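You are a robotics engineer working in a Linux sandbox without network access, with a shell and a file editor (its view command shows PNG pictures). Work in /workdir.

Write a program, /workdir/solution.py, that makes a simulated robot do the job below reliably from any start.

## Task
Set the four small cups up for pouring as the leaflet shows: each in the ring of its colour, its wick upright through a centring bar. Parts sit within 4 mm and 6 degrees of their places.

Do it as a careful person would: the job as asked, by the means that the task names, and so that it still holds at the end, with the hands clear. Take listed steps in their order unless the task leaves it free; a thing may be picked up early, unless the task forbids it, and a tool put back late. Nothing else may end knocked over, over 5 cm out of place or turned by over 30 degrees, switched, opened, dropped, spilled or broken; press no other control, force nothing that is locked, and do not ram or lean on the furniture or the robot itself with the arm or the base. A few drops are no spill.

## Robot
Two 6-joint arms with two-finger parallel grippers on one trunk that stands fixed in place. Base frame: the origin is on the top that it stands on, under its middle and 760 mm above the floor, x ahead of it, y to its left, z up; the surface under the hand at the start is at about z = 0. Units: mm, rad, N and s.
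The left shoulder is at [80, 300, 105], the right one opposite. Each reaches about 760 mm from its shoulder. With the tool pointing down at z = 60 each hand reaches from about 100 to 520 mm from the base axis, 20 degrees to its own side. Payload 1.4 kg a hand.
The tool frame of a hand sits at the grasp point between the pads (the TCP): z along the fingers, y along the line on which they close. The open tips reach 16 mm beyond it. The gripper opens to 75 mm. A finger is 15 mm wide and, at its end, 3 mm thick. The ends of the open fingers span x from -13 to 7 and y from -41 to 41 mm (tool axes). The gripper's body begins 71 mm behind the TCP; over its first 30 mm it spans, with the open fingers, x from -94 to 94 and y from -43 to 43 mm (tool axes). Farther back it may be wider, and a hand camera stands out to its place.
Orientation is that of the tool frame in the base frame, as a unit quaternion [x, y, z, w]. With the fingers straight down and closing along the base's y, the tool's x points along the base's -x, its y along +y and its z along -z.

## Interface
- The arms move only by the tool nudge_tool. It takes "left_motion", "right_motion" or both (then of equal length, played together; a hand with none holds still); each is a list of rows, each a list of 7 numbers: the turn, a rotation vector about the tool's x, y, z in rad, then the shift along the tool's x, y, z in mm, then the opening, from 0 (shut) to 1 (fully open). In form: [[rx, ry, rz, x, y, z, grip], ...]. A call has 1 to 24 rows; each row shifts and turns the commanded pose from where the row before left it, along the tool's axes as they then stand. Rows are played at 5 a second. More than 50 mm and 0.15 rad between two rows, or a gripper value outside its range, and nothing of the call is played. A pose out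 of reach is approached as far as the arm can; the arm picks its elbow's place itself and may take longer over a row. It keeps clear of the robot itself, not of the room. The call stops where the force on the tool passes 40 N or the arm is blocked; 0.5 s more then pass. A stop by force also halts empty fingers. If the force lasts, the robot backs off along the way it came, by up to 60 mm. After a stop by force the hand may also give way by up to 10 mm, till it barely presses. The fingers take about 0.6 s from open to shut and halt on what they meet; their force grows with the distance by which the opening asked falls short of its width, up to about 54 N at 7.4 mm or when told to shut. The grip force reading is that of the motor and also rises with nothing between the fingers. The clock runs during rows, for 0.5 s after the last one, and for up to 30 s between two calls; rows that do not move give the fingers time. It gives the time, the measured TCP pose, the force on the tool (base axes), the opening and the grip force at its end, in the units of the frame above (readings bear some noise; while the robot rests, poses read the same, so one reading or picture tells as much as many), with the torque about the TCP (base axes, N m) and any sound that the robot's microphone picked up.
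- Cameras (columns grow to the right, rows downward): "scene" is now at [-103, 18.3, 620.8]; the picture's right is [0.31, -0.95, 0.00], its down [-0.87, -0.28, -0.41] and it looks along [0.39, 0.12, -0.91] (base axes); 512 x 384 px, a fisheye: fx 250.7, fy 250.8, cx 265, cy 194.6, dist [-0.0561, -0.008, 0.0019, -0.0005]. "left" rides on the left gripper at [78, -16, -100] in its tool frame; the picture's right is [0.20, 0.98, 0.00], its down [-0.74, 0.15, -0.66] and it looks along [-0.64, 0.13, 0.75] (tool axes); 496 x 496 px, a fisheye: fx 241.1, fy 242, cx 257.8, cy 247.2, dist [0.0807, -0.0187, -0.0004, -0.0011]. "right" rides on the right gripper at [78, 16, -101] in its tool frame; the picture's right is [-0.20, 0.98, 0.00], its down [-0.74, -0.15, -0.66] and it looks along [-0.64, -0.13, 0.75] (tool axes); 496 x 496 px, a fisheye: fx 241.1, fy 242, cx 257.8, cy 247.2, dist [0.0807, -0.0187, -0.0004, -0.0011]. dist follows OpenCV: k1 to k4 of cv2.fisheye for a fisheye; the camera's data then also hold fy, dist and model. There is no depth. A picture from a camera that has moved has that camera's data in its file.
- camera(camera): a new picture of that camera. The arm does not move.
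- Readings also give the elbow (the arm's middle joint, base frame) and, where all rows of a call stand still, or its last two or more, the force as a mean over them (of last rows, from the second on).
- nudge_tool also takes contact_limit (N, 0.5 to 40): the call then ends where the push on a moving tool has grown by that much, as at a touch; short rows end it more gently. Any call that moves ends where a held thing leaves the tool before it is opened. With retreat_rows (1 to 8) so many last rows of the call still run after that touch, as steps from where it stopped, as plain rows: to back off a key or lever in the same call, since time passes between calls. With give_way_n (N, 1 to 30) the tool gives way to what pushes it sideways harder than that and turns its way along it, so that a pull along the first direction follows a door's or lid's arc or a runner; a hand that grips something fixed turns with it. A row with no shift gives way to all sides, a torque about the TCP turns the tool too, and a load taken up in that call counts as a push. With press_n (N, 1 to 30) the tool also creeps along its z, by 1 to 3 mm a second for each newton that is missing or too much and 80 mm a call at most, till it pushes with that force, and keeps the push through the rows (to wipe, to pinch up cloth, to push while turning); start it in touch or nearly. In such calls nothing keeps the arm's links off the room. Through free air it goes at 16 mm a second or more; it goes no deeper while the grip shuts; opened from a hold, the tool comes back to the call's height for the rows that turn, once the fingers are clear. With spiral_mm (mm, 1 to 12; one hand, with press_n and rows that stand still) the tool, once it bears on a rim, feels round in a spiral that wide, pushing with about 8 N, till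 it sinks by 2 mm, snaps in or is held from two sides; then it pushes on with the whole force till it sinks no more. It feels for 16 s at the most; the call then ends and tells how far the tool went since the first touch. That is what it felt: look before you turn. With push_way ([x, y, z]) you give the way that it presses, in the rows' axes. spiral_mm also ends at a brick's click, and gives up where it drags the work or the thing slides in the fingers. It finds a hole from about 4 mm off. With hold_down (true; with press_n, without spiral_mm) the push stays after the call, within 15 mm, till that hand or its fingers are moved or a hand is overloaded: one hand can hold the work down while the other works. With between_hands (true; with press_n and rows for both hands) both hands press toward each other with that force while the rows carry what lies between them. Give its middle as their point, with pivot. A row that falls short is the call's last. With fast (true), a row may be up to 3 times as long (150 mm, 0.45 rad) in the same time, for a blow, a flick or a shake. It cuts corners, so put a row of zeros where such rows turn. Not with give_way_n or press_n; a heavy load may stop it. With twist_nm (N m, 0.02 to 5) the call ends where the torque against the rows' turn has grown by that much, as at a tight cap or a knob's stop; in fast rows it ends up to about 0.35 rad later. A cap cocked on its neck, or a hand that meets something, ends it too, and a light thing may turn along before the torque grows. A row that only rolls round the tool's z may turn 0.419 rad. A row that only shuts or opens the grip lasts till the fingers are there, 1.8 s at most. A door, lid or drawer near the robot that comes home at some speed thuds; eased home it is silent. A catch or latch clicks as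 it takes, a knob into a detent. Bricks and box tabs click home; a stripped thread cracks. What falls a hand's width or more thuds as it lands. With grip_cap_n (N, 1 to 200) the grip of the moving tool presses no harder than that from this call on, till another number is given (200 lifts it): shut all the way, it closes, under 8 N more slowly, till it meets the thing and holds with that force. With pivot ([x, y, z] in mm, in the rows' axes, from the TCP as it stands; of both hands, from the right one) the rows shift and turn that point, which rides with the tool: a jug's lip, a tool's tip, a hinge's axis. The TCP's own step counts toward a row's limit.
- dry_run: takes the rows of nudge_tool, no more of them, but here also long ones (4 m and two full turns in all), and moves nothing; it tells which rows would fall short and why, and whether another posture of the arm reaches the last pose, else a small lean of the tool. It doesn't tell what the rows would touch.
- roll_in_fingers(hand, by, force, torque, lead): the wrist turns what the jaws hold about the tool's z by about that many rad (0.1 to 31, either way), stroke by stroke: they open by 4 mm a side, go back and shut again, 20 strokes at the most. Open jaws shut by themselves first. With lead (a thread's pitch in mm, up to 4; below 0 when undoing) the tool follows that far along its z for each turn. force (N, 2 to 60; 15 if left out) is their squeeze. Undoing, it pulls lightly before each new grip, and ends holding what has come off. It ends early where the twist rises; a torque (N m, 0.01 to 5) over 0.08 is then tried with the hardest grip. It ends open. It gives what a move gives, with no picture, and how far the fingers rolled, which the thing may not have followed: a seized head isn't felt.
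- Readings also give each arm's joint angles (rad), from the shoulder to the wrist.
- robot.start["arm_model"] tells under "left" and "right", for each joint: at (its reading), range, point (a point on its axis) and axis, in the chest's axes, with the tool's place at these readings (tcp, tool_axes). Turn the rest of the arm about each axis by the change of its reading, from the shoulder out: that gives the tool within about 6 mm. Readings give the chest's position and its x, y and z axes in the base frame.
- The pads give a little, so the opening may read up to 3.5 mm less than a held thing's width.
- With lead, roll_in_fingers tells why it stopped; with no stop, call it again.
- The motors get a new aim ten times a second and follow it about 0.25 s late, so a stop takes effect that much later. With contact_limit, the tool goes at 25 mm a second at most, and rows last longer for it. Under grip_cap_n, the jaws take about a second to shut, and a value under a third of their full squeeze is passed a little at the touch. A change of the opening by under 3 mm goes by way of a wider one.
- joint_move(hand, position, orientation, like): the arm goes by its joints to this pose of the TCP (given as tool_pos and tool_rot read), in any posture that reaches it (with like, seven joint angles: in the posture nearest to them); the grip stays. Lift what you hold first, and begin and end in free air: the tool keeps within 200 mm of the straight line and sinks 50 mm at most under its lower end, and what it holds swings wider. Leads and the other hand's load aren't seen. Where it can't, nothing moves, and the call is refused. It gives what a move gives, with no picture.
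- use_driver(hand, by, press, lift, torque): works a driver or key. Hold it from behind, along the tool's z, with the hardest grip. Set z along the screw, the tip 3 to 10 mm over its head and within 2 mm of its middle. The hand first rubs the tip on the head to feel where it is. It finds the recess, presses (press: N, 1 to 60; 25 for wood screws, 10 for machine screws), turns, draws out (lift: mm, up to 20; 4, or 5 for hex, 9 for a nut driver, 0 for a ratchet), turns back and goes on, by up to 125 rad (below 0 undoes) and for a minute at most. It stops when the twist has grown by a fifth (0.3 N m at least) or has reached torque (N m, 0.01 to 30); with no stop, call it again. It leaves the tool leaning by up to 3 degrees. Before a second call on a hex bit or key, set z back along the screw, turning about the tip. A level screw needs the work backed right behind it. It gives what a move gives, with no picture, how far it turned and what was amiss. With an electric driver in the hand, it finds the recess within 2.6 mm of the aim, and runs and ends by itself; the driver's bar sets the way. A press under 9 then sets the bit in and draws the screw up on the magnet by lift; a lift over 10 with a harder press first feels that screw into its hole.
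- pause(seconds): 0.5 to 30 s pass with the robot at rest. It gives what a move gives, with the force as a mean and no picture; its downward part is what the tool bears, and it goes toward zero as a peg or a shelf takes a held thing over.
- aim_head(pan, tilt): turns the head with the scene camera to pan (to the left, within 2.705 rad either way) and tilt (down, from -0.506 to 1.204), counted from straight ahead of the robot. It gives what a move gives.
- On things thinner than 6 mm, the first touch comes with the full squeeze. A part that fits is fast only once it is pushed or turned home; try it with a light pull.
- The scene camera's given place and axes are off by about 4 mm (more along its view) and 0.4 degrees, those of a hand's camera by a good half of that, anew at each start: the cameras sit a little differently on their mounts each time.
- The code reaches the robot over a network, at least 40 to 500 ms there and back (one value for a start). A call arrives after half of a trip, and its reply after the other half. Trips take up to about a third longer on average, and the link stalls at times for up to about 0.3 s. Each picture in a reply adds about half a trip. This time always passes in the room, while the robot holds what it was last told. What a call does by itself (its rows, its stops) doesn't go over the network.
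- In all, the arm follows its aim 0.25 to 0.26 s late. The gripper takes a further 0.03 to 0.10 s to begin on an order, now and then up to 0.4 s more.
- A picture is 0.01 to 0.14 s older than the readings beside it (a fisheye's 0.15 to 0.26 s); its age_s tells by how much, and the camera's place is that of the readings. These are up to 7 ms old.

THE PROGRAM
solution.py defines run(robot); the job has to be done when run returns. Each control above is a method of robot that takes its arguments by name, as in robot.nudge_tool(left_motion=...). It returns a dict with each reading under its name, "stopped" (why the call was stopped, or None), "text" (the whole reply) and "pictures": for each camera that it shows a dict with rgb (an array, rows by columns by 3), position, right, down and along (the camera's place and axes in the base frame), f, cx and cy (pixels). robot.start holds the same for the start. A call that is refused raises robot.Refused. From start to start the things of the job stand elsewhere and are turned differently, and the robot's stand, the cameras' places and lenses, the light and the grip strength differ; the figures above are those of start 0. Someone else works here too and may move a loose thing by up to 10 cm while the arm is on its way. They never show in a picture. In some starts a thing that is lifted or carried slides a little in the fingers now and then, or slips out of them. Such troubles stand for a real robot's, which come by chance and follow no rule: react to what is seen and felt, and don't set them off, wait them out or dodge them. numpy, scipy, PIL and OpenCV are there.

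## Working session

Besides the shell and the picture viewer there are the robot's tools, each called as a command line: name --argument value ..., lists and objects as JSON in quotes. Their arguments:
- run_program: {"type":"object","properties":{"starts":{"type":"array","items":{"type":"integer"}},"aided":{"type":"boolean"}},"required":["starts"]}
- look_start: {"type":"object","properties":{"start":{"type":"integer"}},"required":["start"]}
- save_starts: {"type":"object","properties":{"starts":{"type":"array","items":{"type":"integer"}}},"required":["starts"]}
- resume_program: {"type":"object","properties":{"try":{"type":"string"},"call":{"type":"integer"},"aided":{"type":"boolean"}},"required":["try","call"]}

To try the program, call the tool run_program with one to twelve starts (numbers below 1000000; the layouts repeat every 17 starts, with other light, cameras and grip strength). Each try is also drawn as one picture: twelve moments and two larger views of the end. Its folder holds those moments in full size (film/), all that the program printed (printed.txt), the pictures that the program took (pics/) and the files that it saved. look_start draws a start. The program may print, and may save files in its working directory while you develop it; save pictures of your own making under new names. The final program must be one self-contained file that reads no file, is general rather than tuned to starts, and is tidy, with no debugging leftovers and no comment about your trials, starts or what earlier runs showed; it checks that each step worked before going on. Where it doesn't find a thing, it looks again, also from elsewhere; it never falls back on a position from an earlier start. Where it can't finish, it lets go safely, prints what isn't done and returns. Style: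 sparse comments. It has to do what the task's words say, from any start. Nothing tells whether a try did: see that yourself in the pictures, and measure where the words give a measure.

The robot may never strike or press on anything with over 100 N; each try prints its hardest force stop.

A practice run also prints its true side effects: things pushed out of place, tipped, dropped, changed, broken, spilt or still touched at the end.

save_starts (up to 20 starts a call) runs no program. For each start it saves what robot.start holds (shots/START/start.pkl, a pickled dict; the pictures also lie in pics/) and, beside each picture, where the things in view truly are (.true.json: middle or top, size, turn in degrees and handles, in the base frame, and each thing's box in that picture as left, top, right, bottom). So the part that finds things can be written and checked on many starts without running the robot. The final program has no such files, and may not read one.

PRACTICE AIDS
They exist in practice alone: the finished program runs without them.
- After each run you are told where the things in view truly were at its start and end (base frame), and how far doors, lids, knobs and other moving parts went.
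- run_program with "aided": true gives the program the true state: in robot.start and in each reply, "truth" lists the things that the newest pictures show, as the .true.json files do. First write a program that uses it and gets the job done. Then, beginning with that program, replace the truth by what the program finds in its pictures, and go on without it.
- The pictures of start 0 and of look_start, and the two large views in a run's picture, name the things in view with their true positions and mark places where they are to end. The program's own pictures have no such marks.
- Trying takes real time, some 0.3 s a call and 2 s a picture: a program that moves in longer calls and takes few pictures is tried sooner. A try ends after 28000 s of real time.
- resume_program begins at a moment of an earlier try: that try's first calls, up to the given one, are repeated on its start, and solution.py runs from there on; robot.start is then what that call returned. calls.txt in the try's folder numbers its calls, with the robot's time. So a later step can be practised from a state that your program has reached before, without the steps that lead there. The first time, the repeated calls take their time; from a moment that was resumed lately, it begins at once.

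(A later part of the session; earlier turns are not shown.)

```bash
cd /workdir && cat src/d_arm.py src/e_room.py
```

```text
# ---------------------------------------------------------------- arms

class Setback(Exception):
    """A step did not work; the job goes on from what the cameras show."""


class Arm:
    """An arm whose readings are corrected by a calibration and whose commands run ahead of its friction."""

    def __init__(self, robot, hand):
        self.robot, self.hand = robot, hand
        self.chain = Chain(robot.start, hand)
        self.mount = MOUNTS[hand]
        self.errors = np.array([np.zeros(6), np.zeros(6), GIVE])
        self.gains = np.array([-np.ones(6), np.ones(6)])
        self.opening = FULL
        self.read(robot.start)
        self.command = self.reading
        self.home = self.chain.inverse(tool_pose(self.chain.base + [20, 250 * SIDE[hand], 215], 85 * SIDE[hand], 20))
        self.other, self.adrift, self.caution = None, False, 10

    def read(self, reply):
        self.reading = np.array(reply[self.hand + "_joint angles"])[JOINTS]
        self.width = reply[self.hand + "_width"]

    def load(self, q):
        T, points, axes = self.chain.links(q)
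        return dot(np.cross(apply(T, [-30, 0, -110])[..., None, :] - points, -Z), axes) / 400

    def bend(self, q, errors=None):
        """True joint angles minus the motors' ones: an offset and a sag under the hand's weight."""
        offset, sag, _ = self.errors if errors is None else errors
        return offset + sag * self.load(q)

    def motors_for(self, q):
        return q - self.bend(q - self.bend(q))

    @property
    def motors(self):
        return self.reading + self.errors[2] * (self.command - self.reading)

    @property
    def joints(self):
        return self.motors + self.bend(self.motors)

    @property
    def tool(self):
        return self.chain.forward(self.joints)

    @property
    def holds(self):
        return self.width > self.opening + 0.7

    def clearance(self, q):
        """How far the hand and wrist stay from the rest of the robot, with the other arm at home."""
        T, points, _ = self.chain.links(q)
        hand = apply(T, BALLS[:, :3] * [1, SIDE[self.hand], 1])
        balls, radii = np.concatenate([hand, points[..., 3:5, :]], -2), np.r_[BALLS[:, 3], 52, 52]
        rods = MAST + [(*self.other.chain.links(self.other.home - self.other.errors[0])[1][1:3], 56)]
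        rods += [(arm.chain.base + [0, 73, 35], arm.chain.base + [0, -73, 35], 41) for arm in (self, self.other)]
        own = gap(hand, points[..., 1:2, :], points[..., 2:3, :]) - BALLS[:, 3] - 45
        return np.min([own.min(-1)] + [(gap(balls, a, b) - radii - radius).min(-1) for a, b, radius in rods], 0)

    def solve(self, T):
        """Joint angles for tool poses, and their margin to the limits, a stretched elbow and the robot itself."""
        q = self.chain.inverse(T)
        motors = q - self.errors[0]
        margin = np.array(np.min([self.chain.margin(motors) - 0.04, self.chain.margin(q), np.nan_to_num(q[..., 2]) - 0.42], 0))
        some = margin > -0.1
        if some.any():
            margin[some] = np.minimum(margin[some], (self.clearance(motors[some]) - self.caution) / 100)
        return q, margin

    def outline(self, q):
        """Convex parts that cover the whole arm."""
        T, points, _ = self.chain.links(q)
        points[0] = self.chain.base
        ball = 52 * unit(box((-1, -1, -1), (1, 1, 1), 1))
        links = [np.vstack([a + ball, b + ball]) for a, b in zip(points, points[1:])]
        return links + [apply(T, P) for P in hand_parts(self.hand, self.width)]

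    def play(self, rows, **options):
        for first in range(0, len(rows), 24):
            reply = self.robot.nudge_tool(**{self.hand + "_motion": rows[first:first + 24]}, **options)
            self.read(reply)
            if reply["stopped"]:
                self.command = self.reading
                raise Setback(f"the {self.hand} arm stopped: {reply['stopped']}")
            if "out of reach" in reply["text"]:
                self.command, self.adrift, self.caution = self.reading, True, min(self.caution + 3, 19)
                raise Setback(f"the {self.hand} arm fell short")

    def anchor(self):
        """After a row that fell short the commanded pose is unknown; a move to where the hand is settles it."""
        self.command, T = self.reading, self.chain.forward(self.reading)
        with suppress(self.robot.Refused):
            self.read(self.robot.joint_move(hand=self.hand, position=T[:3, 3].tolist(), like=np.insert(self.reading, 2, 0).tolist(),
                                            orientation=Rotation.from_matrix(T[:3, :3]).as_quat().tolist()))
            self.adrift = False

    def grip(self, *openings, **options):
        self.opening = openings[-1]
        self.play([[0] * 6 + [float(opening / FULL)] for opening in openings], **options)

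    def spaced(self, path, step):
        """Joint angles along a path, about step mm apart and closer at its ends."""
        T = self.chain.forward(path)
        lengths = np.maximum(np.linalg.norm(np.diff(T[:, :3, 3], axis=0), axis=1),
                             330 * np.abs(np.diff(path, axis=0)).max(1))
        way = np.r_[0, np.cumsum(lengths + 1e-6)]
        t = np.linspace(0, 1, int(np.ceil(way[-1] / step)) + 1)
        t = 0.4 * t + 0.6 * t * t * (3 - 2 * t)
        return np.stack([np.interp(t * way[-1], way, column) for column in path.T], 1)

    def move(self, *legs, opening=None):
        """Follows legs, each true joint angles and a step in mm a row, slowing between them."""
        if self.adrift:
            self.anchor()
        at, lead, commands = self.motors, self.command - self.motors, [self.command]
        for path, step in legs:
            aims = self.spaced(np.vstack([at, self.motors_for(np.atleast_2d(path))]), step)
            moving = np.ptp(aims, axis=0) > 0.0012
            friction = LEAD[0] + LEAD[1] * np.abs(self.load(aims))
            lead = np.clip(lead, *0.6 * self.gains * friction[0])
            for i, way in enumerate(np.diff(aims, axis=0) * moving):
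                lead = np.select([way < 0, way > 0], self.gains * friction[i + 1], lead)
                commands += [at + np.clip(lead, *0.8 * self.gains * friction[0])] * (i == 0) + [aims[i + 1] + lead]
            at = aims[-1]
        self.opening = self.opening if opening is None else opening
        self.command = commands[-1]
        self.play(self.rows(commands + commands[-1:]))
        felt = np.clip((self.command - self.motors) / friction[-1], -1.9, 1.9)
        self.gains += 0.55 * (felt - self.gains) * [way < 0, way > 0]

    def rows(self, commands):
        rows = []
        for a, b in zip(commands, commands[1:]):
            for parts in range(1, 9):
                T = self.chain.forward(np.linspace(a, b, parts + 1))
                D = inv(T[:-1]) @ T[1:]
                steps = np.c_[rotvec(D), D[:, :3, 3], np.full(parts, self.opening / FULL)]
                if np.linalg.norm(steps[:, :3], axis=1).max() < 0.147 and np.linalg.norm(steps[:, 3:6], axis=1).max() < 49:
                    break
            rows += steps.tolist()
        return rows

    def line(self, target):
        """Joint angles on the straight way to a tool pose."""
        T = self.tool
        t = np.linspace(0, 1, 7)[1:, None]
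        way = pose(t * rotvec(target @ inv(T))) @ pose(rotvec(T))
        way[:, :3, 3] = T[:3, 3] + t * (target - T)[:3, 3]
        q, margin = self.solve(way)
        if margin.min() < -0.04:
            raise Setback(f"out of the {self.hand} arm's reach")
        return q

    def miss(self, target, point):
        return apply(self.tool, point) - apply(target, point)

    def aim(self, target, point, tolerance):
        """Small moves until a point of the tool is where the target pose puts it."""
        for _ in range(3):
            if np.linalg.norm(self.miss(target, point) * [1, 1, 0.6]) < tolerance:
                return
            self.move((self.line(target), 8))

    def rise(self, T, heights, way=Z, point=np.zeros(3), aside=0):
        """Joint angles above a tool pose, as far as the arm reaches; where it must, the tool leans out about a point."""
        leans = np.arange(0, 56, 1.5)
        side = np.cross(unit((T[:3, 3] - self.chain.base) * [1, 1, 0]), Z)
        q, margin = self.solve(shift(heights[:, None] * way + aside)[:, None] @ about(apply(T, point), turn(side, leans)) @ T)
        path, lean = [], 0
        for options, fits in zip(q, margin > np.minimum(heights / 600 - 0.02, 0.05)[:, None]):
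            if not fits[lean:].any():
                break
            lean += np.argmax(fits[lean:])
            path.append(options[lean])
        return np.reshape(path, (-1, 6))

    def look(self):
        view = View(self.robot.camera(camera=self.hand)["pictures"][self.hand], self.tool @ self.mount)
        return view, view.without([apply(self.tool, P) for P in hand_parts(self.hand, self.width)[:4]], 3)


def whitening(fit, eye):
    """Weighs a pose's error, taken in its own frame, by the spread of its fit and the sway of the camera."""
    axes = np.kron(np.eye(2), fit.T[:3, :3])
    sway = 0.0025 * np.vstack([np.cross(np.eye(3), fit.T[:3, 3] - eye).T, np.eye(3)])
    spread = 2 * inv(fit.information) + sway @ sway.T + np.diag([0.3] * 3 + [0] * 3)
    return np.linalg.cholesky(inv(axes.T @ spread @ axes)).T


def calibrate(arms, shots, jig):
    """Fits both arms' errors and the jig's pose to pictures of the jig.

    shots holds for each arm: readings, commands, and the jig's fit in the camera's frame with its whitening.
    """
    spread = np.r_[[0.04] * 6, 0.001, 0.015, 0.015, 0.035, 0.015, 0.005, 0.1, [0.04] * 3, 0.08, 0.08, [0.005] * 3, [0.6] * 3]

    def unpack(x):
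        fitted = []
        for arm, v in zip(arms, x[3:].reshape(len(arms), -1) * spread):
            fitted.append((arm.errors + v[:18].reshape(3, 6), about(12 * Z, pose(v[18:21], v[21:])) @ arm.mount))
        return shift([6 * x[0], 6 * x[1], 0]) @ jig @ turn(Z, 2 * x[2]), fitted

    def residuals(x):
        T, fitted = unpack(x)
        parts = [x]
        for arm, (errors, mount), own in zip(arms, fitted, shots):
            reading, command, seen, whiten = map(np.array, zip(*own))
            q = reading + errors[2] * (command - reading)
            miss = inv(T) @ arm.chain.forward(q + arm.bend(q, errors)) @ mount @ seen
            parts.append((whiten @ np.c_[miss[:, :3, 3], rotvec(miss)][..., None]).ravel())
        return np.concatenate(parts)

    result = least_squares(residuals, np.zeros(3 + len(arms) * len(spread)), loss="soft_l1", f_scale=3)
    jig, fitted = unpack(result.x)
    for arm, (errors, mount) in zip(arms, fitted):
        arm.errors, arm.mount = errors, mount
    return jig
# ---------------------------------------------------------------- height maps

CELL, CORNER, CELLS = 2.0, np.array([-200.0, -950.0]), np.array([500, 950])


def lookup(heights, P):
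    i = np.clip(((P[..., :2] - CORNER) / CELL + 0.5).astype(int), 0, CELLS - 1)
    return heights[i[..., 0], i[..., 1]]


def raster(parts, floor):
    """A height map of convex parts, each painted over the earlier ones at the height of its top."""
    heights = np.full(CELLS, floor, np.float32)
    for P in parts:
        outline = cv2.convexHull(np.int32(np.round((P[:, 1::-1] - CORNER[::-1]) / CELL * 16)))
        cv2.fillConvexPoly(heights, outline, float(P[:, 2].max()), shift=4)
    return heights


def disc(radius):
    return cv2.getStructuringElement(cv2.MORPH_ELLIPSE, (2 * radius + 1,) * 2)


def clutter_in(view, known):
    """How high unknown things may rise. The table is what no sharp edge in the view cuts off from a known thing."""
    view = view.without([thing.outline for thing in known], 4)
    smooth = np.log(cv2.medianBlur(cv2.morphologyEx(view.rgb, cv2.MORPH_CLOSE, disc(1)), 5) + 15)
    slope = np.hypot(*(np.linalg.norm(cv2.Sobel(smooth, -1, k, 1 - k), axis=-1) for k in (0, 1))) / 8
    edges = cv2.dilate(np.uint8((slope > 0.06) & (view.open > 0)), disc(5))
    regions = cv2.connectedComponents(1 - edges, connectivity=4)[1]
    u, v = np.int32(np.clip(view.project(np.array([thing.centre for thing in known])), 0, np.array(edges.shape[::-1]) - 1)).T
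    odd = 1 - cv2.dilate(np.uint8(np.isin(regions, regions[v, u]) & (regions > 0)), disc(6))
    odd = np.float32(cv2.morphologyEx(odd, cv2.MORPH_OPEN, disc(2)))
    P = grid(*[CORNER[k] + CELL * np.arange(0, CELLS[k], 2) for k in (0, 1)], [0])
    inside = [view.probe(odd, P + z * Z)[0] > 0.5 for z in range(0, 300, 15)]
    heights = 15 * np.cumprod(inside, 0).sum(0).reshape(CELLS // 2)
    return cv2.dilate(np.float32(heights).repeat(2, 0).repeat(2, 1), disc(3))


def way_up(T):
    """The direction nearest to straight up in which the fingers slide off what is between them."""
    return unit(Z - T[..., 2, 1, None] * T[..., :3, 1])


class Room:
    """What a hand has to keep clear of."""

    def __init__(self, parts, floor, clutter):
        heights = raster(sorted(parts, key=lambda P: P[:, 2].max()), floor)
        self.low = floor + BOARD_TOP + 3
        self.near, self.wide, self.far = (cv2.dilate(heights, disc(radius)) for radius in (1, 3, 8))
        self.clutter = clutter

    def intrusion(self, P):
        return (lookup(self.clutter, P) > np.maximum(P[..., 2], 0)).mean(-1)

    def rate(self, arm, tools, opening, hover, slant):
        """Costs of tool poses: infinite out of reach, in collision or with the jaws slanted by more than slant."""
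        flat = tools.reshape(-1, 4, 4)
        costs = np.full(len(flat), np.inf)
        fit = np.flatnonzero((flat[:, 2, 2] < -0.25) & (np.abs(flat[:, 2, 1]) < np.sin(np.radians(slant))))
        if len(fit):
            q, margin = arm.solve(flat[fit])
            margin = np.minimum(margin, arm.solve(shift(hover * way_up(flat[fit])) @ flat[fit])[1])
            fit, q, margin = fit[margin > 0], q[margin > 0], margin[margin > 0]
        parts = hand_parts(arm.hand, opening)
        fingers, hand = np.vstack(parts[:2]), np.vstack(parts[2:])
        for first in range(0, len(fit), 1000):
            some = slice(first, first + 1000)
            T = flat[fit[some]]
            P, Q = apply(T, fingers), apply(T, hand)
            gap = np.minimum((P[..., 2] - lookup(self.near, P)).min(1), (Q[..., 2] - lookup(self.wide, Q)).min(1) - 7)
            P = np.hstack([P, Q])
            beside = lookup(self.far, P)
            cost = (np.minimum(40 * (ramp(beside - P[..., 2], -12, 0) * (beside > self.low)).mean(1), 2.5)
                    + 30 * self.intrusion(P) + 2 * ramp(-gap, -1, 2) + 1.5 * ramp(-margin[some], -0.12, 0)
                    + (angle(T[:, :3, 2], -Z) / 42) ** 3 + 3 * np.abs(T[:, 2, 1]) + 0.25 * np.abs(q[some, 5]))
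            costs[fit[some]] = np.where(gap > -2.5, cost, np.inf)
        return costs.reshape(tools.shape[:-2])
```

```bash
cd /workdir && cat src/f_world.py src/g_plan.py dev/wrap.py
```

```text
# ---------------------------------------------------------------- what is where

class World:
    """The things of the job, where they were last seen, and the search for them in pictures."""

    def __init__(self, bases):
        self.rng = np.random.default_rng(0)
        self.bases = np.array(bases)
        self.jig, self.boards = Jig(), []
        self.cups, self.wicks, self.bars = [Cup(c) for c in RINGS], [Wick() for _ in RINGS], [Bar() for _ in RINGS]
        self.stages = self.cups, self.wicks, self.bars
        self.loose = self.cups + self.wicks + self.bars
        self.clutter = self.depth = np.zeros(CELLS, np.float32)
        self.held = None
        # The table's height as the hand last saw it; the arms' remaining errors make it vary from place to place.
        self.floor = 0.0

    def known(self, *besides):
        return [thing for thing in (self.jig, *self.boards, *self.loose)
                if thing.T is not None and thing is not self.held and thing not in besides]

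    def seated(self, ring):
        return [thing for thing in self.loose if thing.ring == ring]

    def place(self, thing, ring):
        return self.jig.T @ shift(self.jig.rings[ring] + thing.place)

    def off_place(self, thing, ring):
        return np.linalg.norm(thing.centre - apply(self.place(thing, ring), thing.middle))

    def on_jig(self, thing):
        return (np.abs(apply(inv(self.jig.T), thing.centre)[:2]) < JIG_HALF).all()

    def in_cup(self, thing):
        return thing in self.wicks and any(cup.ring and self.off_place(thing, cup.ring) < CUP_MOUTH for cup in self.cups)

    def move_jig(self, T):
        for thing in self.known(self.jig, *self.boards):
            if self.on_jig(thing):
                thing.T = T @ inv(self.jig.T) @ thing.T
        self.jig.T = T

    def map_clutter(self, view):
        self.clutter = clutter_in(view, self.known())
        self.depth = CELL * cv2.distanceTransform(np.uint8(self.clutter > 0), cv2.DIST_L2, 3)

    def settler(self, thing):
        """A function that lowers or lifts poses of a thing until it touches what is below."""
        parts = []
        if thing in self.loose:
            parts = [apply(slab.T, slab.hull * [0.97, 0.97, 1]) for slab in (*self.boards, self.jig)]
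            parts += [apply(self.jig.T, at + circle(16) * (POCKET_R + 2) - POCKET * Z) for at in self.jig.rings.values()]
            for cup in self.cups:
                if cup.ring and cup is not thing:
                    parts += [cup.outline, apply(cup.T, circle(16) * (CUP_MOUTH - 4) + CUP_FLOOR * Z)]
        ground = raster(parts, self.floor)

        def settle(T):
            P = apply(T, thing.hull)
            return shift((lookup(ground, P) - P[..., 2]).max(-1)[..., None] * Z) @ T
        return settle

    def toward(self, thing, view):
        """A view without what stands between the camera and a thing."""
        far = np.linalg.norm(thing.centre - view.eye) if thing in self.loose else np.inf
        others = [other for other in self.known(thing) if other.sure and other.outline[:, 2].max() > thing.outline[:, 2].min() + 3]
        around = [other for other in others if np.linalg.norm((other.centre - thing.centre)[:2]) < 20 and far < np.inf]
        view = view.without([other.outline for other in others
                             if other not in around and np.linalg.norm(other.centre - view.eye) < far])
        view.holes = [(apply(self.jig.T, at), POCKET_R + 1) for at in self.jig.rings.values()] * (thing in self.cups)
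        if thing in self.wicks:
            view = view.without([apply(other.T, P) for other in around if other in self.cups for P in Cup.bead], 1)
            view.holes = [(apply(other.T, CUP_H * Z), CUP_MOUTH - 1) for other in around if other in self.cups]
            view.holes += [(apply(other.T, BAR_H * Z), 5) for other in around if other in self.bars]
        if thing in self.cups:
            view = view.without([other.outline for other in around if other in self.bars])
        return view

    def refine(self, thing, views, T):
        """The edge fit of a resting thing, tried again level if it is nearly so."""
        fit = fit_one(thing, views, T, np.array([8, 8, 2.5, 4, 4, 6]))
        ups = thing.rests[:, 2, :3] if isinstance(thing, Bar) else thing.rests[:1, 2, :3]
        up = ups[np.argmin(angle(ups, fit.T[2, :3]))]
        tilt = angle(up, fit.T[2, :3])
        if tilt > 14:
            return fit
        level = about(apply(fit.T, thing.middle), align(spin(fit.T, up), Z)) @ fit.T
        settled = self.settler(thing)(level)
        level = settled if abs(settled[2, 3] - level[2, 3]) < 5 else level
        level = fit_one(thing, views, level, np.array([6, 6, 1.5, 0.5, 0.5, 5]), reaches=(4, 3, 2, 2))
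        return level if tilt < 4.5 or level.support > fit.support - 0.05 else fit

    def plausible(self, P):
        """Whether loose things can be at these points: within reach, and neither on the robot nor deep in clutter."""
        reach = np.linalg.norm(P[..., None, :] - self.bases, axis=-1).min(-1)
        return (reach < 580) & (reach > 55) & (np.linalg.norm(P[..., :2], axis=-1) > 55) & (lookup(self.depth, P) < 60)

    def candidates(self, thing, view, near, radius):
        """Distinct poses at which a thing may lie, with their scores, best first."""
        settle = self.settler(thing)
        T = propose(thing, view, near, radius, self.rng, settle, 12000)
        if thing in self.loose:
            T = T[self.plausible(apply(T, thing.middle))]
        if not len(T):
            return []
        T, scores = climb(thing, [view], T, thing.spread, self.rng, settle)
        centres, found = apply(T, thing.middle), []
        for i in range(len(T)):
            if all(np.linalg.norm(centres[i] - centres[j]) > 12 or abs(T[i, :3, 2] @ T[j, :3, 2]) < 0.9 for j in found):
                found.append(i)
        return [(T[i], scores[i]) for i in found]

    def search(self, thing, view, near, radius):
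        """Looks for a loose thing round a point, leaving out those that are accounted for."""
        others = [other for other in self.known(thing) if other.sure]
        view = view.without([other.outline for other in others if not (thing in self.wicks and other in self.cups)])
        view.holes = [(apply(cup.T, CUP_H * Z), CUP_MOUTH - 3) for cup in self.cups if cup.ring and thing in self.wicks]
        fits = [(self.refine(thing, [view], T), score) for T, score in self.candidates(thing, view, near, radius)[:5]
                if score > thing.least_score]
        fits = [(fit.support + 0.5 * score, fit.T) for fit, score in fits 
                if fit.support > thing.least_support + 0.04 and fit.seen > 0.5 and self.plausible(apply(fit.T, thing.middle))]
        if fits:
            thing.T, thing.sure = max(fits, key=lambda fit: fit[0])[1], True
        return bool(fits)

    def nudged(self, thing, views, T):
        """The best coarse pose of a thing that lies as at T, up to a finger's width away."""
        x = self.rng.normal(size=(1500, 6)) * [7, 7, 2, 0.5, 0.5, 3]
        x[::3, 3:5] *= 30 if self.on_jig(thing) else 1
        tries = about(T[:3, 3], pose(np.radians(x[:, 3:]), x[:, :3])) @ T
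        return climb(thing, views, tries, np.array([2, 2, 0.5, 1, 1, 2]), self.rng, keep=10, rounds=5)[0][0]

    def track(self, thing, *views, leeway=0.0):
        """Updates a thing that lies about where it was; says whether it does."""
        views = [self.toward(thing, view) for view in views]
        if thing in self.boards:
            fit = fit_one(thing, views, thing.T, np.array([4, 4, 1.5, 0.01, 0.01, 1]))
            good = fit.support > 0.4 and fit.seen > 0.25
        else:
            fit, other = (self.refine(thing, views, T) for T in (thing.T, self.nudged(thing, views, thing.T)))
            if other.support > fit.support + 0.04:
                fit = other
            good = fit.support > thing.least_support - leeway and fit.seen > 0.45
        if good:
            thing.T = fit.T
        if good and thing in self.boards:
            self.floor = np.clip(fit.T[2, 3] - BOARD_TOP, -10, 10)
            for board in self.boards:
                board.T[2, 3] = self.floor + BOARD_TOP
        return good

    def track_jig(self, view):
        """Fits the jig with the cups that sit in it, and searches for it if it has been moved."""
        def attempt(T):
            sights = [(self.jig, np.eye(4), self.toward(self.jig, view))]
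            sights += [(cup, inv(self.jig.T) @ self.place(cup, cup.ring), self.toward(cup, view)) for cup in self.cups if cup.ring]
            fit = fit_edges(sights, T, np.array([3, 3, 1.5, 0.4, 0.4, 1]))
            return fit.T if fit.support > 0.4 and fit.seen > 0.1 else None

        before = self.jig.T
        T = attempt(before)
        if T is None:
            for guess, _ in self.candidates(self.jig, view, before[:3, 3], 160)[:2]:
                self.move_jig(guess)
                T = attempt(guess) if T is None else T
        self.move_jig(before if T is None else T)
        return T is not None

    def shows(self, view, thing):
        upper = thing.outline[thing.outline[:, 2] >= thing.centre[2]]
        return np.linalg.norm(thing.centre - view.eye) < 350 and self.toward(thing, view).probe("pale", upper)[1].mean() > 0.5

    def judge(self, thing, ring, views):
        """Whether views show a thing in its place in a ring, and a bar with the wick through it."""
        if self.off_place(thing, ring) > 3:
            thing.T = self.place(thing, ring)
        views = [view for view in views if self.shows(view, thing)][-thing.sides - 1:]
        if len(views) < thing.sides:
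            return False
        thing.sure = self.track(thing, *views, leeway=0.07)
        miss = inv(self.place(thing, ring)) @ thing.T
        turned = thing in self.bars and abs(miss[1, 0]) > np.sin(np.radians(4.5))
        placed = thing.sure and self.off_place(thing, ring) < (5 if thing in self.cups else 3.2) and angle(miss[:3, 2], Z) < 4.5
        thing.ring = ring if placed and not turned else None
        if not thing.ring or thing not in self.bars:
            return bool(thing.ring)
        wick = min(self.wicks, key=lambda wick: self.off_place(wick, ring))
        T = shift((thing.centre - wick.centre) * [1, 1, 0]) @ wick.T
        stub = fit_one(wick, [self.toward(wick, view) for view in views], T, np.ones(6), reaches=(3, 2, 2))
        wick.ring = ring if stub.support > 0.35 else None
        return bool(wick.ring)

    def refresh(self, view, *besides):
        """Updates the boards and the unplaced things that a view shows from close by."""
        for thing in self.boards + [thing for thing in self.known(*besides) if thing.sure and not self.on_jig(thing)]:
            if np.linalg.norm(thing.centre - view.eye) < 350 and view.probe("pale", thing.outline)[1].mean() > 0.3:
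                self.track(thing, view)
# ---------------------------------------------------------------- planning

Plan = namedtuple("Plan", "cost arm tool outcome final")
STAY_PRICE = 3.0


class Planner:
    """Chooses arms and grasps that take a thing to its place, if need be by way of stays on the boards."""

    def __init__(self, world, arms, thing, ring):
        self.world, self.arms, self.thing, self.ring = world, arms, thing, ring
        self.stays = self.floor = None

    def room(self, arm, ring=None):
        besides = self.thing, *[other for other in self.world.seated(ring) if ring and isinstance(self.thing, Bar)]
        return room_for(arm, self.world, besides)

    def rate(self, arm, poses, grasps, releasing, ring=None):
        """Tool poses and their costs by pose, turn and grasp."""
        tools = (poses[:, None] @ self.thing.turns)[:, :, None] @ grasps
        hover = self.thing.hover if ring else 30
        opening, slant = (self.thing.parting, 60) if releasing else (self.thing.opening, 21)
        return tools, self.room(arm, ring).rate(arm, tools, opening, min(hover, 45), slant)

    def finishing(self, arm, grasps):
        if self.ring is None:
            return np.full(len(grasps), np.inf)
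        return self.rate(arm, self.world.place(self.thing, self.ring)[None], grasps, True, self.ring)[1].min((0, 1))

    def work_out_stays(self):
        """Poses to let go at, the resting poses they lead to, the cost from there on, and that of getting there."""
        thing, settle = self.thing, self.world.settler(self.thing)
        room, self.floor = self.room(self.arms[0]), self.world.floor
        spots = np.vstack([apply(board.T, grid([-52, 0, 52], [-81, -27, 27, 81], [0])) for board in self.world.boards])
        spots = [spot for spot in spots if (lookup(room.far, spot + grid(*[np.linspace(-36, 36, 7)] * 2, [0])) < room.low).all()]
        if not spots:
            raise Setback("no room on the boards")
        poses = shift(spots)[:, None, None] @ np.array(thing.stays) @ shift(-thing.middle)
        releases, outcomes = np.swapaxes(settle(poses.reshape(-1, 2, 4, 4)), 0, 1)
        releases[:, 2, 3] += 5 * (angle(releases[:, :3, 2], outcomes[:, :3, 2]) > 1)
        leave, take = (np.array([self.rate(arm, T, thing.grasps, releasing)[1].min(1) for arm in self.arms])
                       for T, releasing in ((releases, True), (outcomes, False)))
        onward = np.array([self.finishing(arm, thing.grasps) for arm in self.arms])
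        for _ in range(3):
            values = STAY_PRICE + (take + thing.prices + (onward[:, None] if self.ring else 0)).min((0, 2))
            onward = np.minimum(onward, (leave + values[:, None]).min(1))
        self.stays = releases, outcomes, values, onward

    def pick(self, like=None):
        """The best grasp of the thing as it lies, with a liking for that of an earlier plan."""
        thing, plans = self.thing, []
        T = thing.squared(thing.T)
        grounding = shift(np.clip((self.world.settler(thing)(T) - T)[2, 3], -10, 10) * Z)
        for k, arm in enumerate(self.arms):
            tools, costs = self.rate(arm, (grounding @ T)[None], thing.grasps, False)
            tools = inv(grounding) @ tools
            costs = costs + thing.prices + (self.stays[3][k] if self.stays else self.finishing(arm, thing.grasps))
            if like:
                costs += (arm is not like.arm) + np.minimum(np.linalg.norm(tools[..., :3, :3] - like.tool[:3, :3], axis=(-1, -2)) * 2, 1)
            best = np.unravel_index(np.argmin(costs), costs.shape)
            plans.append(Plan(costs[best], arm, tools[best], None, False))
        plan = min(plans, key=lambda plan: plan.cost)
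        if plan.cost > STAY_PRICE + 2 and not self.stays:
            self.work_out_stays()
            return self.pick(like)
        return plan

    def put(self, arm, seat, like=None):
        """The best tool pose to let go at, for a thing that sits in the fingers at seat."""
        options = [(self.world.place(self.thing, self.ring)[None],) * 2 + (np.zeros(1), self.ring)] if self.ring else []
        if self.stays:
            options.append((*shift((self.world.floor - self.floor) * Z) @ np.array(self.stays[:2]), self.stays[2], None))
        plan = Plan(np.inf, arm, None, None, False)
        for releases, outcomes, values, ring in options:
            tools, costs = self.rate(arm, releases, inv(seat)[None], True, ring)
            costs = costs + values[:, None, None]
            if like:
                costs += np.minimum(np.linalg.norm((tools - like.tool)[..., :3, :] * [2, 2, 2, 0.02], axis=(-1, -2)), 1.5)
            best = np.unravel_index(np.argmin(costs), costs.shape)
            if costs[best] < plan.cost:
                plan = Plan(costs[best], arm, tools[best], outcomes[best[0]], bool(ring))
        if plan.cost > STAY_PRICE + 2 and not self.stays:
            self.work_out_stays()
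            return self.put(arm, seat, like)
        return plan


def room_for(arm, world, besides=()):
    """The room as one arm finds it: the things, the mast, both arms' bases and the other arm."""
    parts = [thing.outline for thing in world.known(*besides)] + arm.other.outline(arm.other.home)
    parts += [circle(16) * 28 + 110 * Z, circle(16) * 50 + 14 * Z]
    for base in world.bases:
        parts += [base + circle(16) * 38 + [8, 0, 140], base + box((-38, -102, 0), (38, 102, 8), 300)]
    return Room(parts, world.floor, world.clutter)
# ================= development logging only
import pickle as _pk, time as _tm, traceback as _tb
CHEAT = True; MAXCALLS = 520
np.set_printoptions(precision=1, suppress=True, linewidth=200)
_L = dict(calls=[], looks=[], fits=[]); _S = dict(n=0, t=0, job=None, truth=None); _TR = []
_NAMES = {'small casting cup': Cup, 'short waxed wick': Wick, 'wick centring bar': Bar}
def _say(*a): _TR.append(f"[{_S['n']:3d} {_S['t']:5.0f}] " + ' '.join(map(str, a)))
def _strip(r):
    r = dict(r); r['pictures'] = {k: {a: b for a, b in p.items() if a != 'rgb'} for k, p in (r.get('pictures') or {}).items()}
    return r
class _Spy:
    def __init__(s, robot): s.r = robot; s.start = robot.start; s.Refused = robot.Refused
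    def __getattr__(s, name):
        f = getattr(s.r, name)
        def call(**k):
            if _S['n'] > MAXCALLS: raise RuntimeError('dev call limit')
            reply = f(**k); _S['n'] += 1; _S['t'] = reply.get('time_s', _S['t']) or 0
            if name == 'camera': _S['truth'] = reply.get('truth')
            _L['calls'].append((name, k, _strip(reply)))
            if reply.get('stopped'): _say('!! STOPPED', reply['stopped'])
            for line in reply.get('text', '').split('\n'):
                if any(w in line.lower() for w in ('sound', 'short', 'heard', 'thud')) and 'waxed' not in line: _say('!! TEXT', line[:200])
            return reply
        return call
def _tag(t):
    w = _S['job'].world
    return t.name if isinstance(t, (Cup, Jig)) else t.name + str([x for x in (w.wicks, w.bars, w.boards, [t]) if t in x][0].index(t))
def _vs(t, T=None):
    T = t.T if T is None else T
    if T is None: return ''
    c = apply(T, t.middle); s = f'at {c} tilt {angle(T[:3, 2], Z):.0f} yaw {heading(T[:3, 0]):.0f}'
    tr = [x for x in _S['truth'] or [] if _NAMES.get(x['name']) is type(t) or (isinstance(t, Jig) and x['name'] == 'pouring jig')]
    if tr:
        x = min(tr, key=lambda x: np.linalg.norm(np.array(x['centre']) - c))
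        s += f" | err {c - x['centre'] - (14 * Z if isinstance(t, Jig) else 0)} true tilt {x.get('tilt')} yaw {x.get('yaw')}"
    return s
def _snap():
    j = _S['job']; w = j.world
    return dict(jig=w.jig.T, boards=[b.T for b in w.boards], loose=[(t.T, t.sure, t.ring) for t in w.loose],
                held=w.loose.index(w.held) if w.held else None, seat=j.seat, taken=j.taken)
def _hook(cls, name, before=None, after=None):
    f = getattr(cls, name)
    def g(*a, **k):
        if before: before(*a, **k)
        r = f(*a, **k)
        if after: after(r, *a, **k)
        return r
    setattr(cls, name, g)
_fe = fit_edges
def fit_edges(*a, **k):
    r = _S['fit'] = _fe(*a, **k); _S.setdefault('all', []).append(r); return r
def _last(): f = _S.get('fit'); return f'sup {f.support:.2f} seen {f.seen:.2f}' if f else ''
def _desc(p):
    if p.cost == np.inf: return 'no plan'
    q, m = p.arm.solve(p.tool)
    return f"{p.arm.hand} c{p.cost:.1f} {p.tool[:3, 3]} lean {angle(p.tool[:3, 2], -Z):.0f} j6 {np.degrees(q[4]):.0f} j7 {np.degrees(q[5]):.0f} m{m:.2f} final={p.final}"
_search = World.search
def _cheat(s, t, view, near, radius):
    if isinstance(t, Cup) or not _S['truth']: return _search(s, t, view, near, radius)
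    for x in sorted([x for x in _S['truth'] if _NAMES.get(x['name']) is type(t)], key=lambda x: np.linalg.norm(x['centre'] - near)):
        c = np.array(x['centre'], float)
        if np.linalg.norm(c - view.eye) > 420 or any(o.sure and type(o) is type(t) and np.linalg.norm(o.centre - c) < 14 for o in s.known(t)): continue
        Ts = [shift(c) @ turn(Z, x['yaw']) @ turn(a, x['tilt']) @ shift(-t.middle) for a in ((X, -X, Y, -Y) if x['tilt'] > 2 else (X,))]
        t.T = Ts[0]; v = s.toward(t, view)
        f = max([s.refine(t, [v], s.nudged(t, [v], T)) for T in Ts], key=lambda f: f.support)
        t.T, t.sure = (f.T if np.linalg.norm(apply(f.T, t.middle) - c) < 14 else Ts[0]), True
        return True
    return False
if CHEAT: World.search = _cheat
_hook(Job, '__init__', after=lambda r, s, *a: _S.update(job=s))
_hook(Arm, 'look', after=lambda r, s: _L['looks'].append(dict(n=_S['n'], hand=s.hand, tool=s.tool, mount=s.mount, width=s.width, errors=s.errors, reading=s.reading, command=s.command, truth=_S['truth'], **_snap())))
_hook(Job, 'overview', after=lambda r, s: _L['looks'].append(dict(n=_S['n'], hand='scene', T=r.T, joints=[a.joints for a in s.arms], truth=_S['truth'], **_snap())))
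_hook(World, 'refine', after=lambda r, *a: _S.update(fit=max(r, _S.get('best') or r, key=lambda f: f.support), best=max(r, _S.get('best') or r, key=lambda f: f.support)))
_hook(World, 'track', before=lambda *a, **k: _S.update(best=None), after=lambda r, s, t, v, *a, **k: _say('   track', _tag(t), bool(r), _last(), _vs(t)))
_hook(World, 'search', after=lambda r, s, t, *a: _say('   search', _tag(t), r, _vs(t) if r else ''))
_hook(World, 'track_jig', after=lambda r, s, v: _say('   jig', r, _last(), _vs(s.jig)))
_hook(Job, 'feel', before=lambda *a: _S.update(all=[]), after=lambda r, s, arm, v: _say('   feel', 'sup', *[f'{f.support:.2f}' for f in _S['all']], f'w {arm.width:.1f} seat {s.seat[:3, 3]} z {s.seat[:3, 2] * 100}', _vs(s.world.held, arm.tool @ s.seat)))
_hook(Job, 'fetch', before=lambda s, pl, p: _say('FETCH', _tag(pl.thing), '->', pl.ring, _desc(p), _vs(pl.thing)))
_hook(Job, 'deliver', before=lambda s: _say('DELIVER'), after=lambda r, s: _say('  => ring', s.planner.thing.ring, 'in jig', apply(inv(s.world.jig.T), s.planner.thing.T[:3, 3])))
_hook(World, 'judge', after=lambda r, s, t, ring, v: _say('   judge', _tag(t), r, t.ring, len(v), 'in jig', apply(inv(s.place(t, ring)), t.centre) - t.middle, _last()))
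_hook(Job, 'approach', after=lambda p, *a: _say('  approached', _desc(p)))
_hook(Job, 'explore', before=lambda s, w, *a: _say('EXPLORE', [_tag(t) for t in w if not t.sure]) if not all(t.sure for t in w) else 0)
_hook(Job, 'recover', before=lambda s, *a: _say('RECOVER', _tb.format_exc().strip().split('\n')[-1]))
_hook(Job, 'calibrate', after=lambda r, s: _say('CALIBRATED', _vs(s.world.jig), '\n', *[a.errors * 1000 for a in s.arms]))
_hook(Arm, 'aim', after=lambda r, s, T, p, *a, **k: _say('   aimed', s.miss(T, p)))
_hook(Arm, 'grip', after=lambda r, s, *a, **k: _say('   grip', round(a[0]), f'w {s.width:.1f}', 'f', _L['calls'][-1][2].get(s.hand + '_gripper_force')))
_run = run; _print = print
def print(*a): _say('PRINT', *a); _S['last'] = a
def run(robot):
    t0 = _tm.process_time()
    try: _run(_Spy(robot))
    except BaseException: _print(_tb.format_exc()[-(30 if _S['n'] > MAXCALLS else 900):])
    _print(*_S.get('last', ''))
    _say('END cpu', _tm.process_time() - t0)
    _L['start'] = _strip(robot.start); _L['end'] = _snap(); _L['clutter'] = np.uint8(_S['job'].world.clutter / 15)
    _pk.dump(_L, open('log.pkl', 'wb')); open('trace.txt', 'w').write('\n'.join(_TR) + '\n')
```

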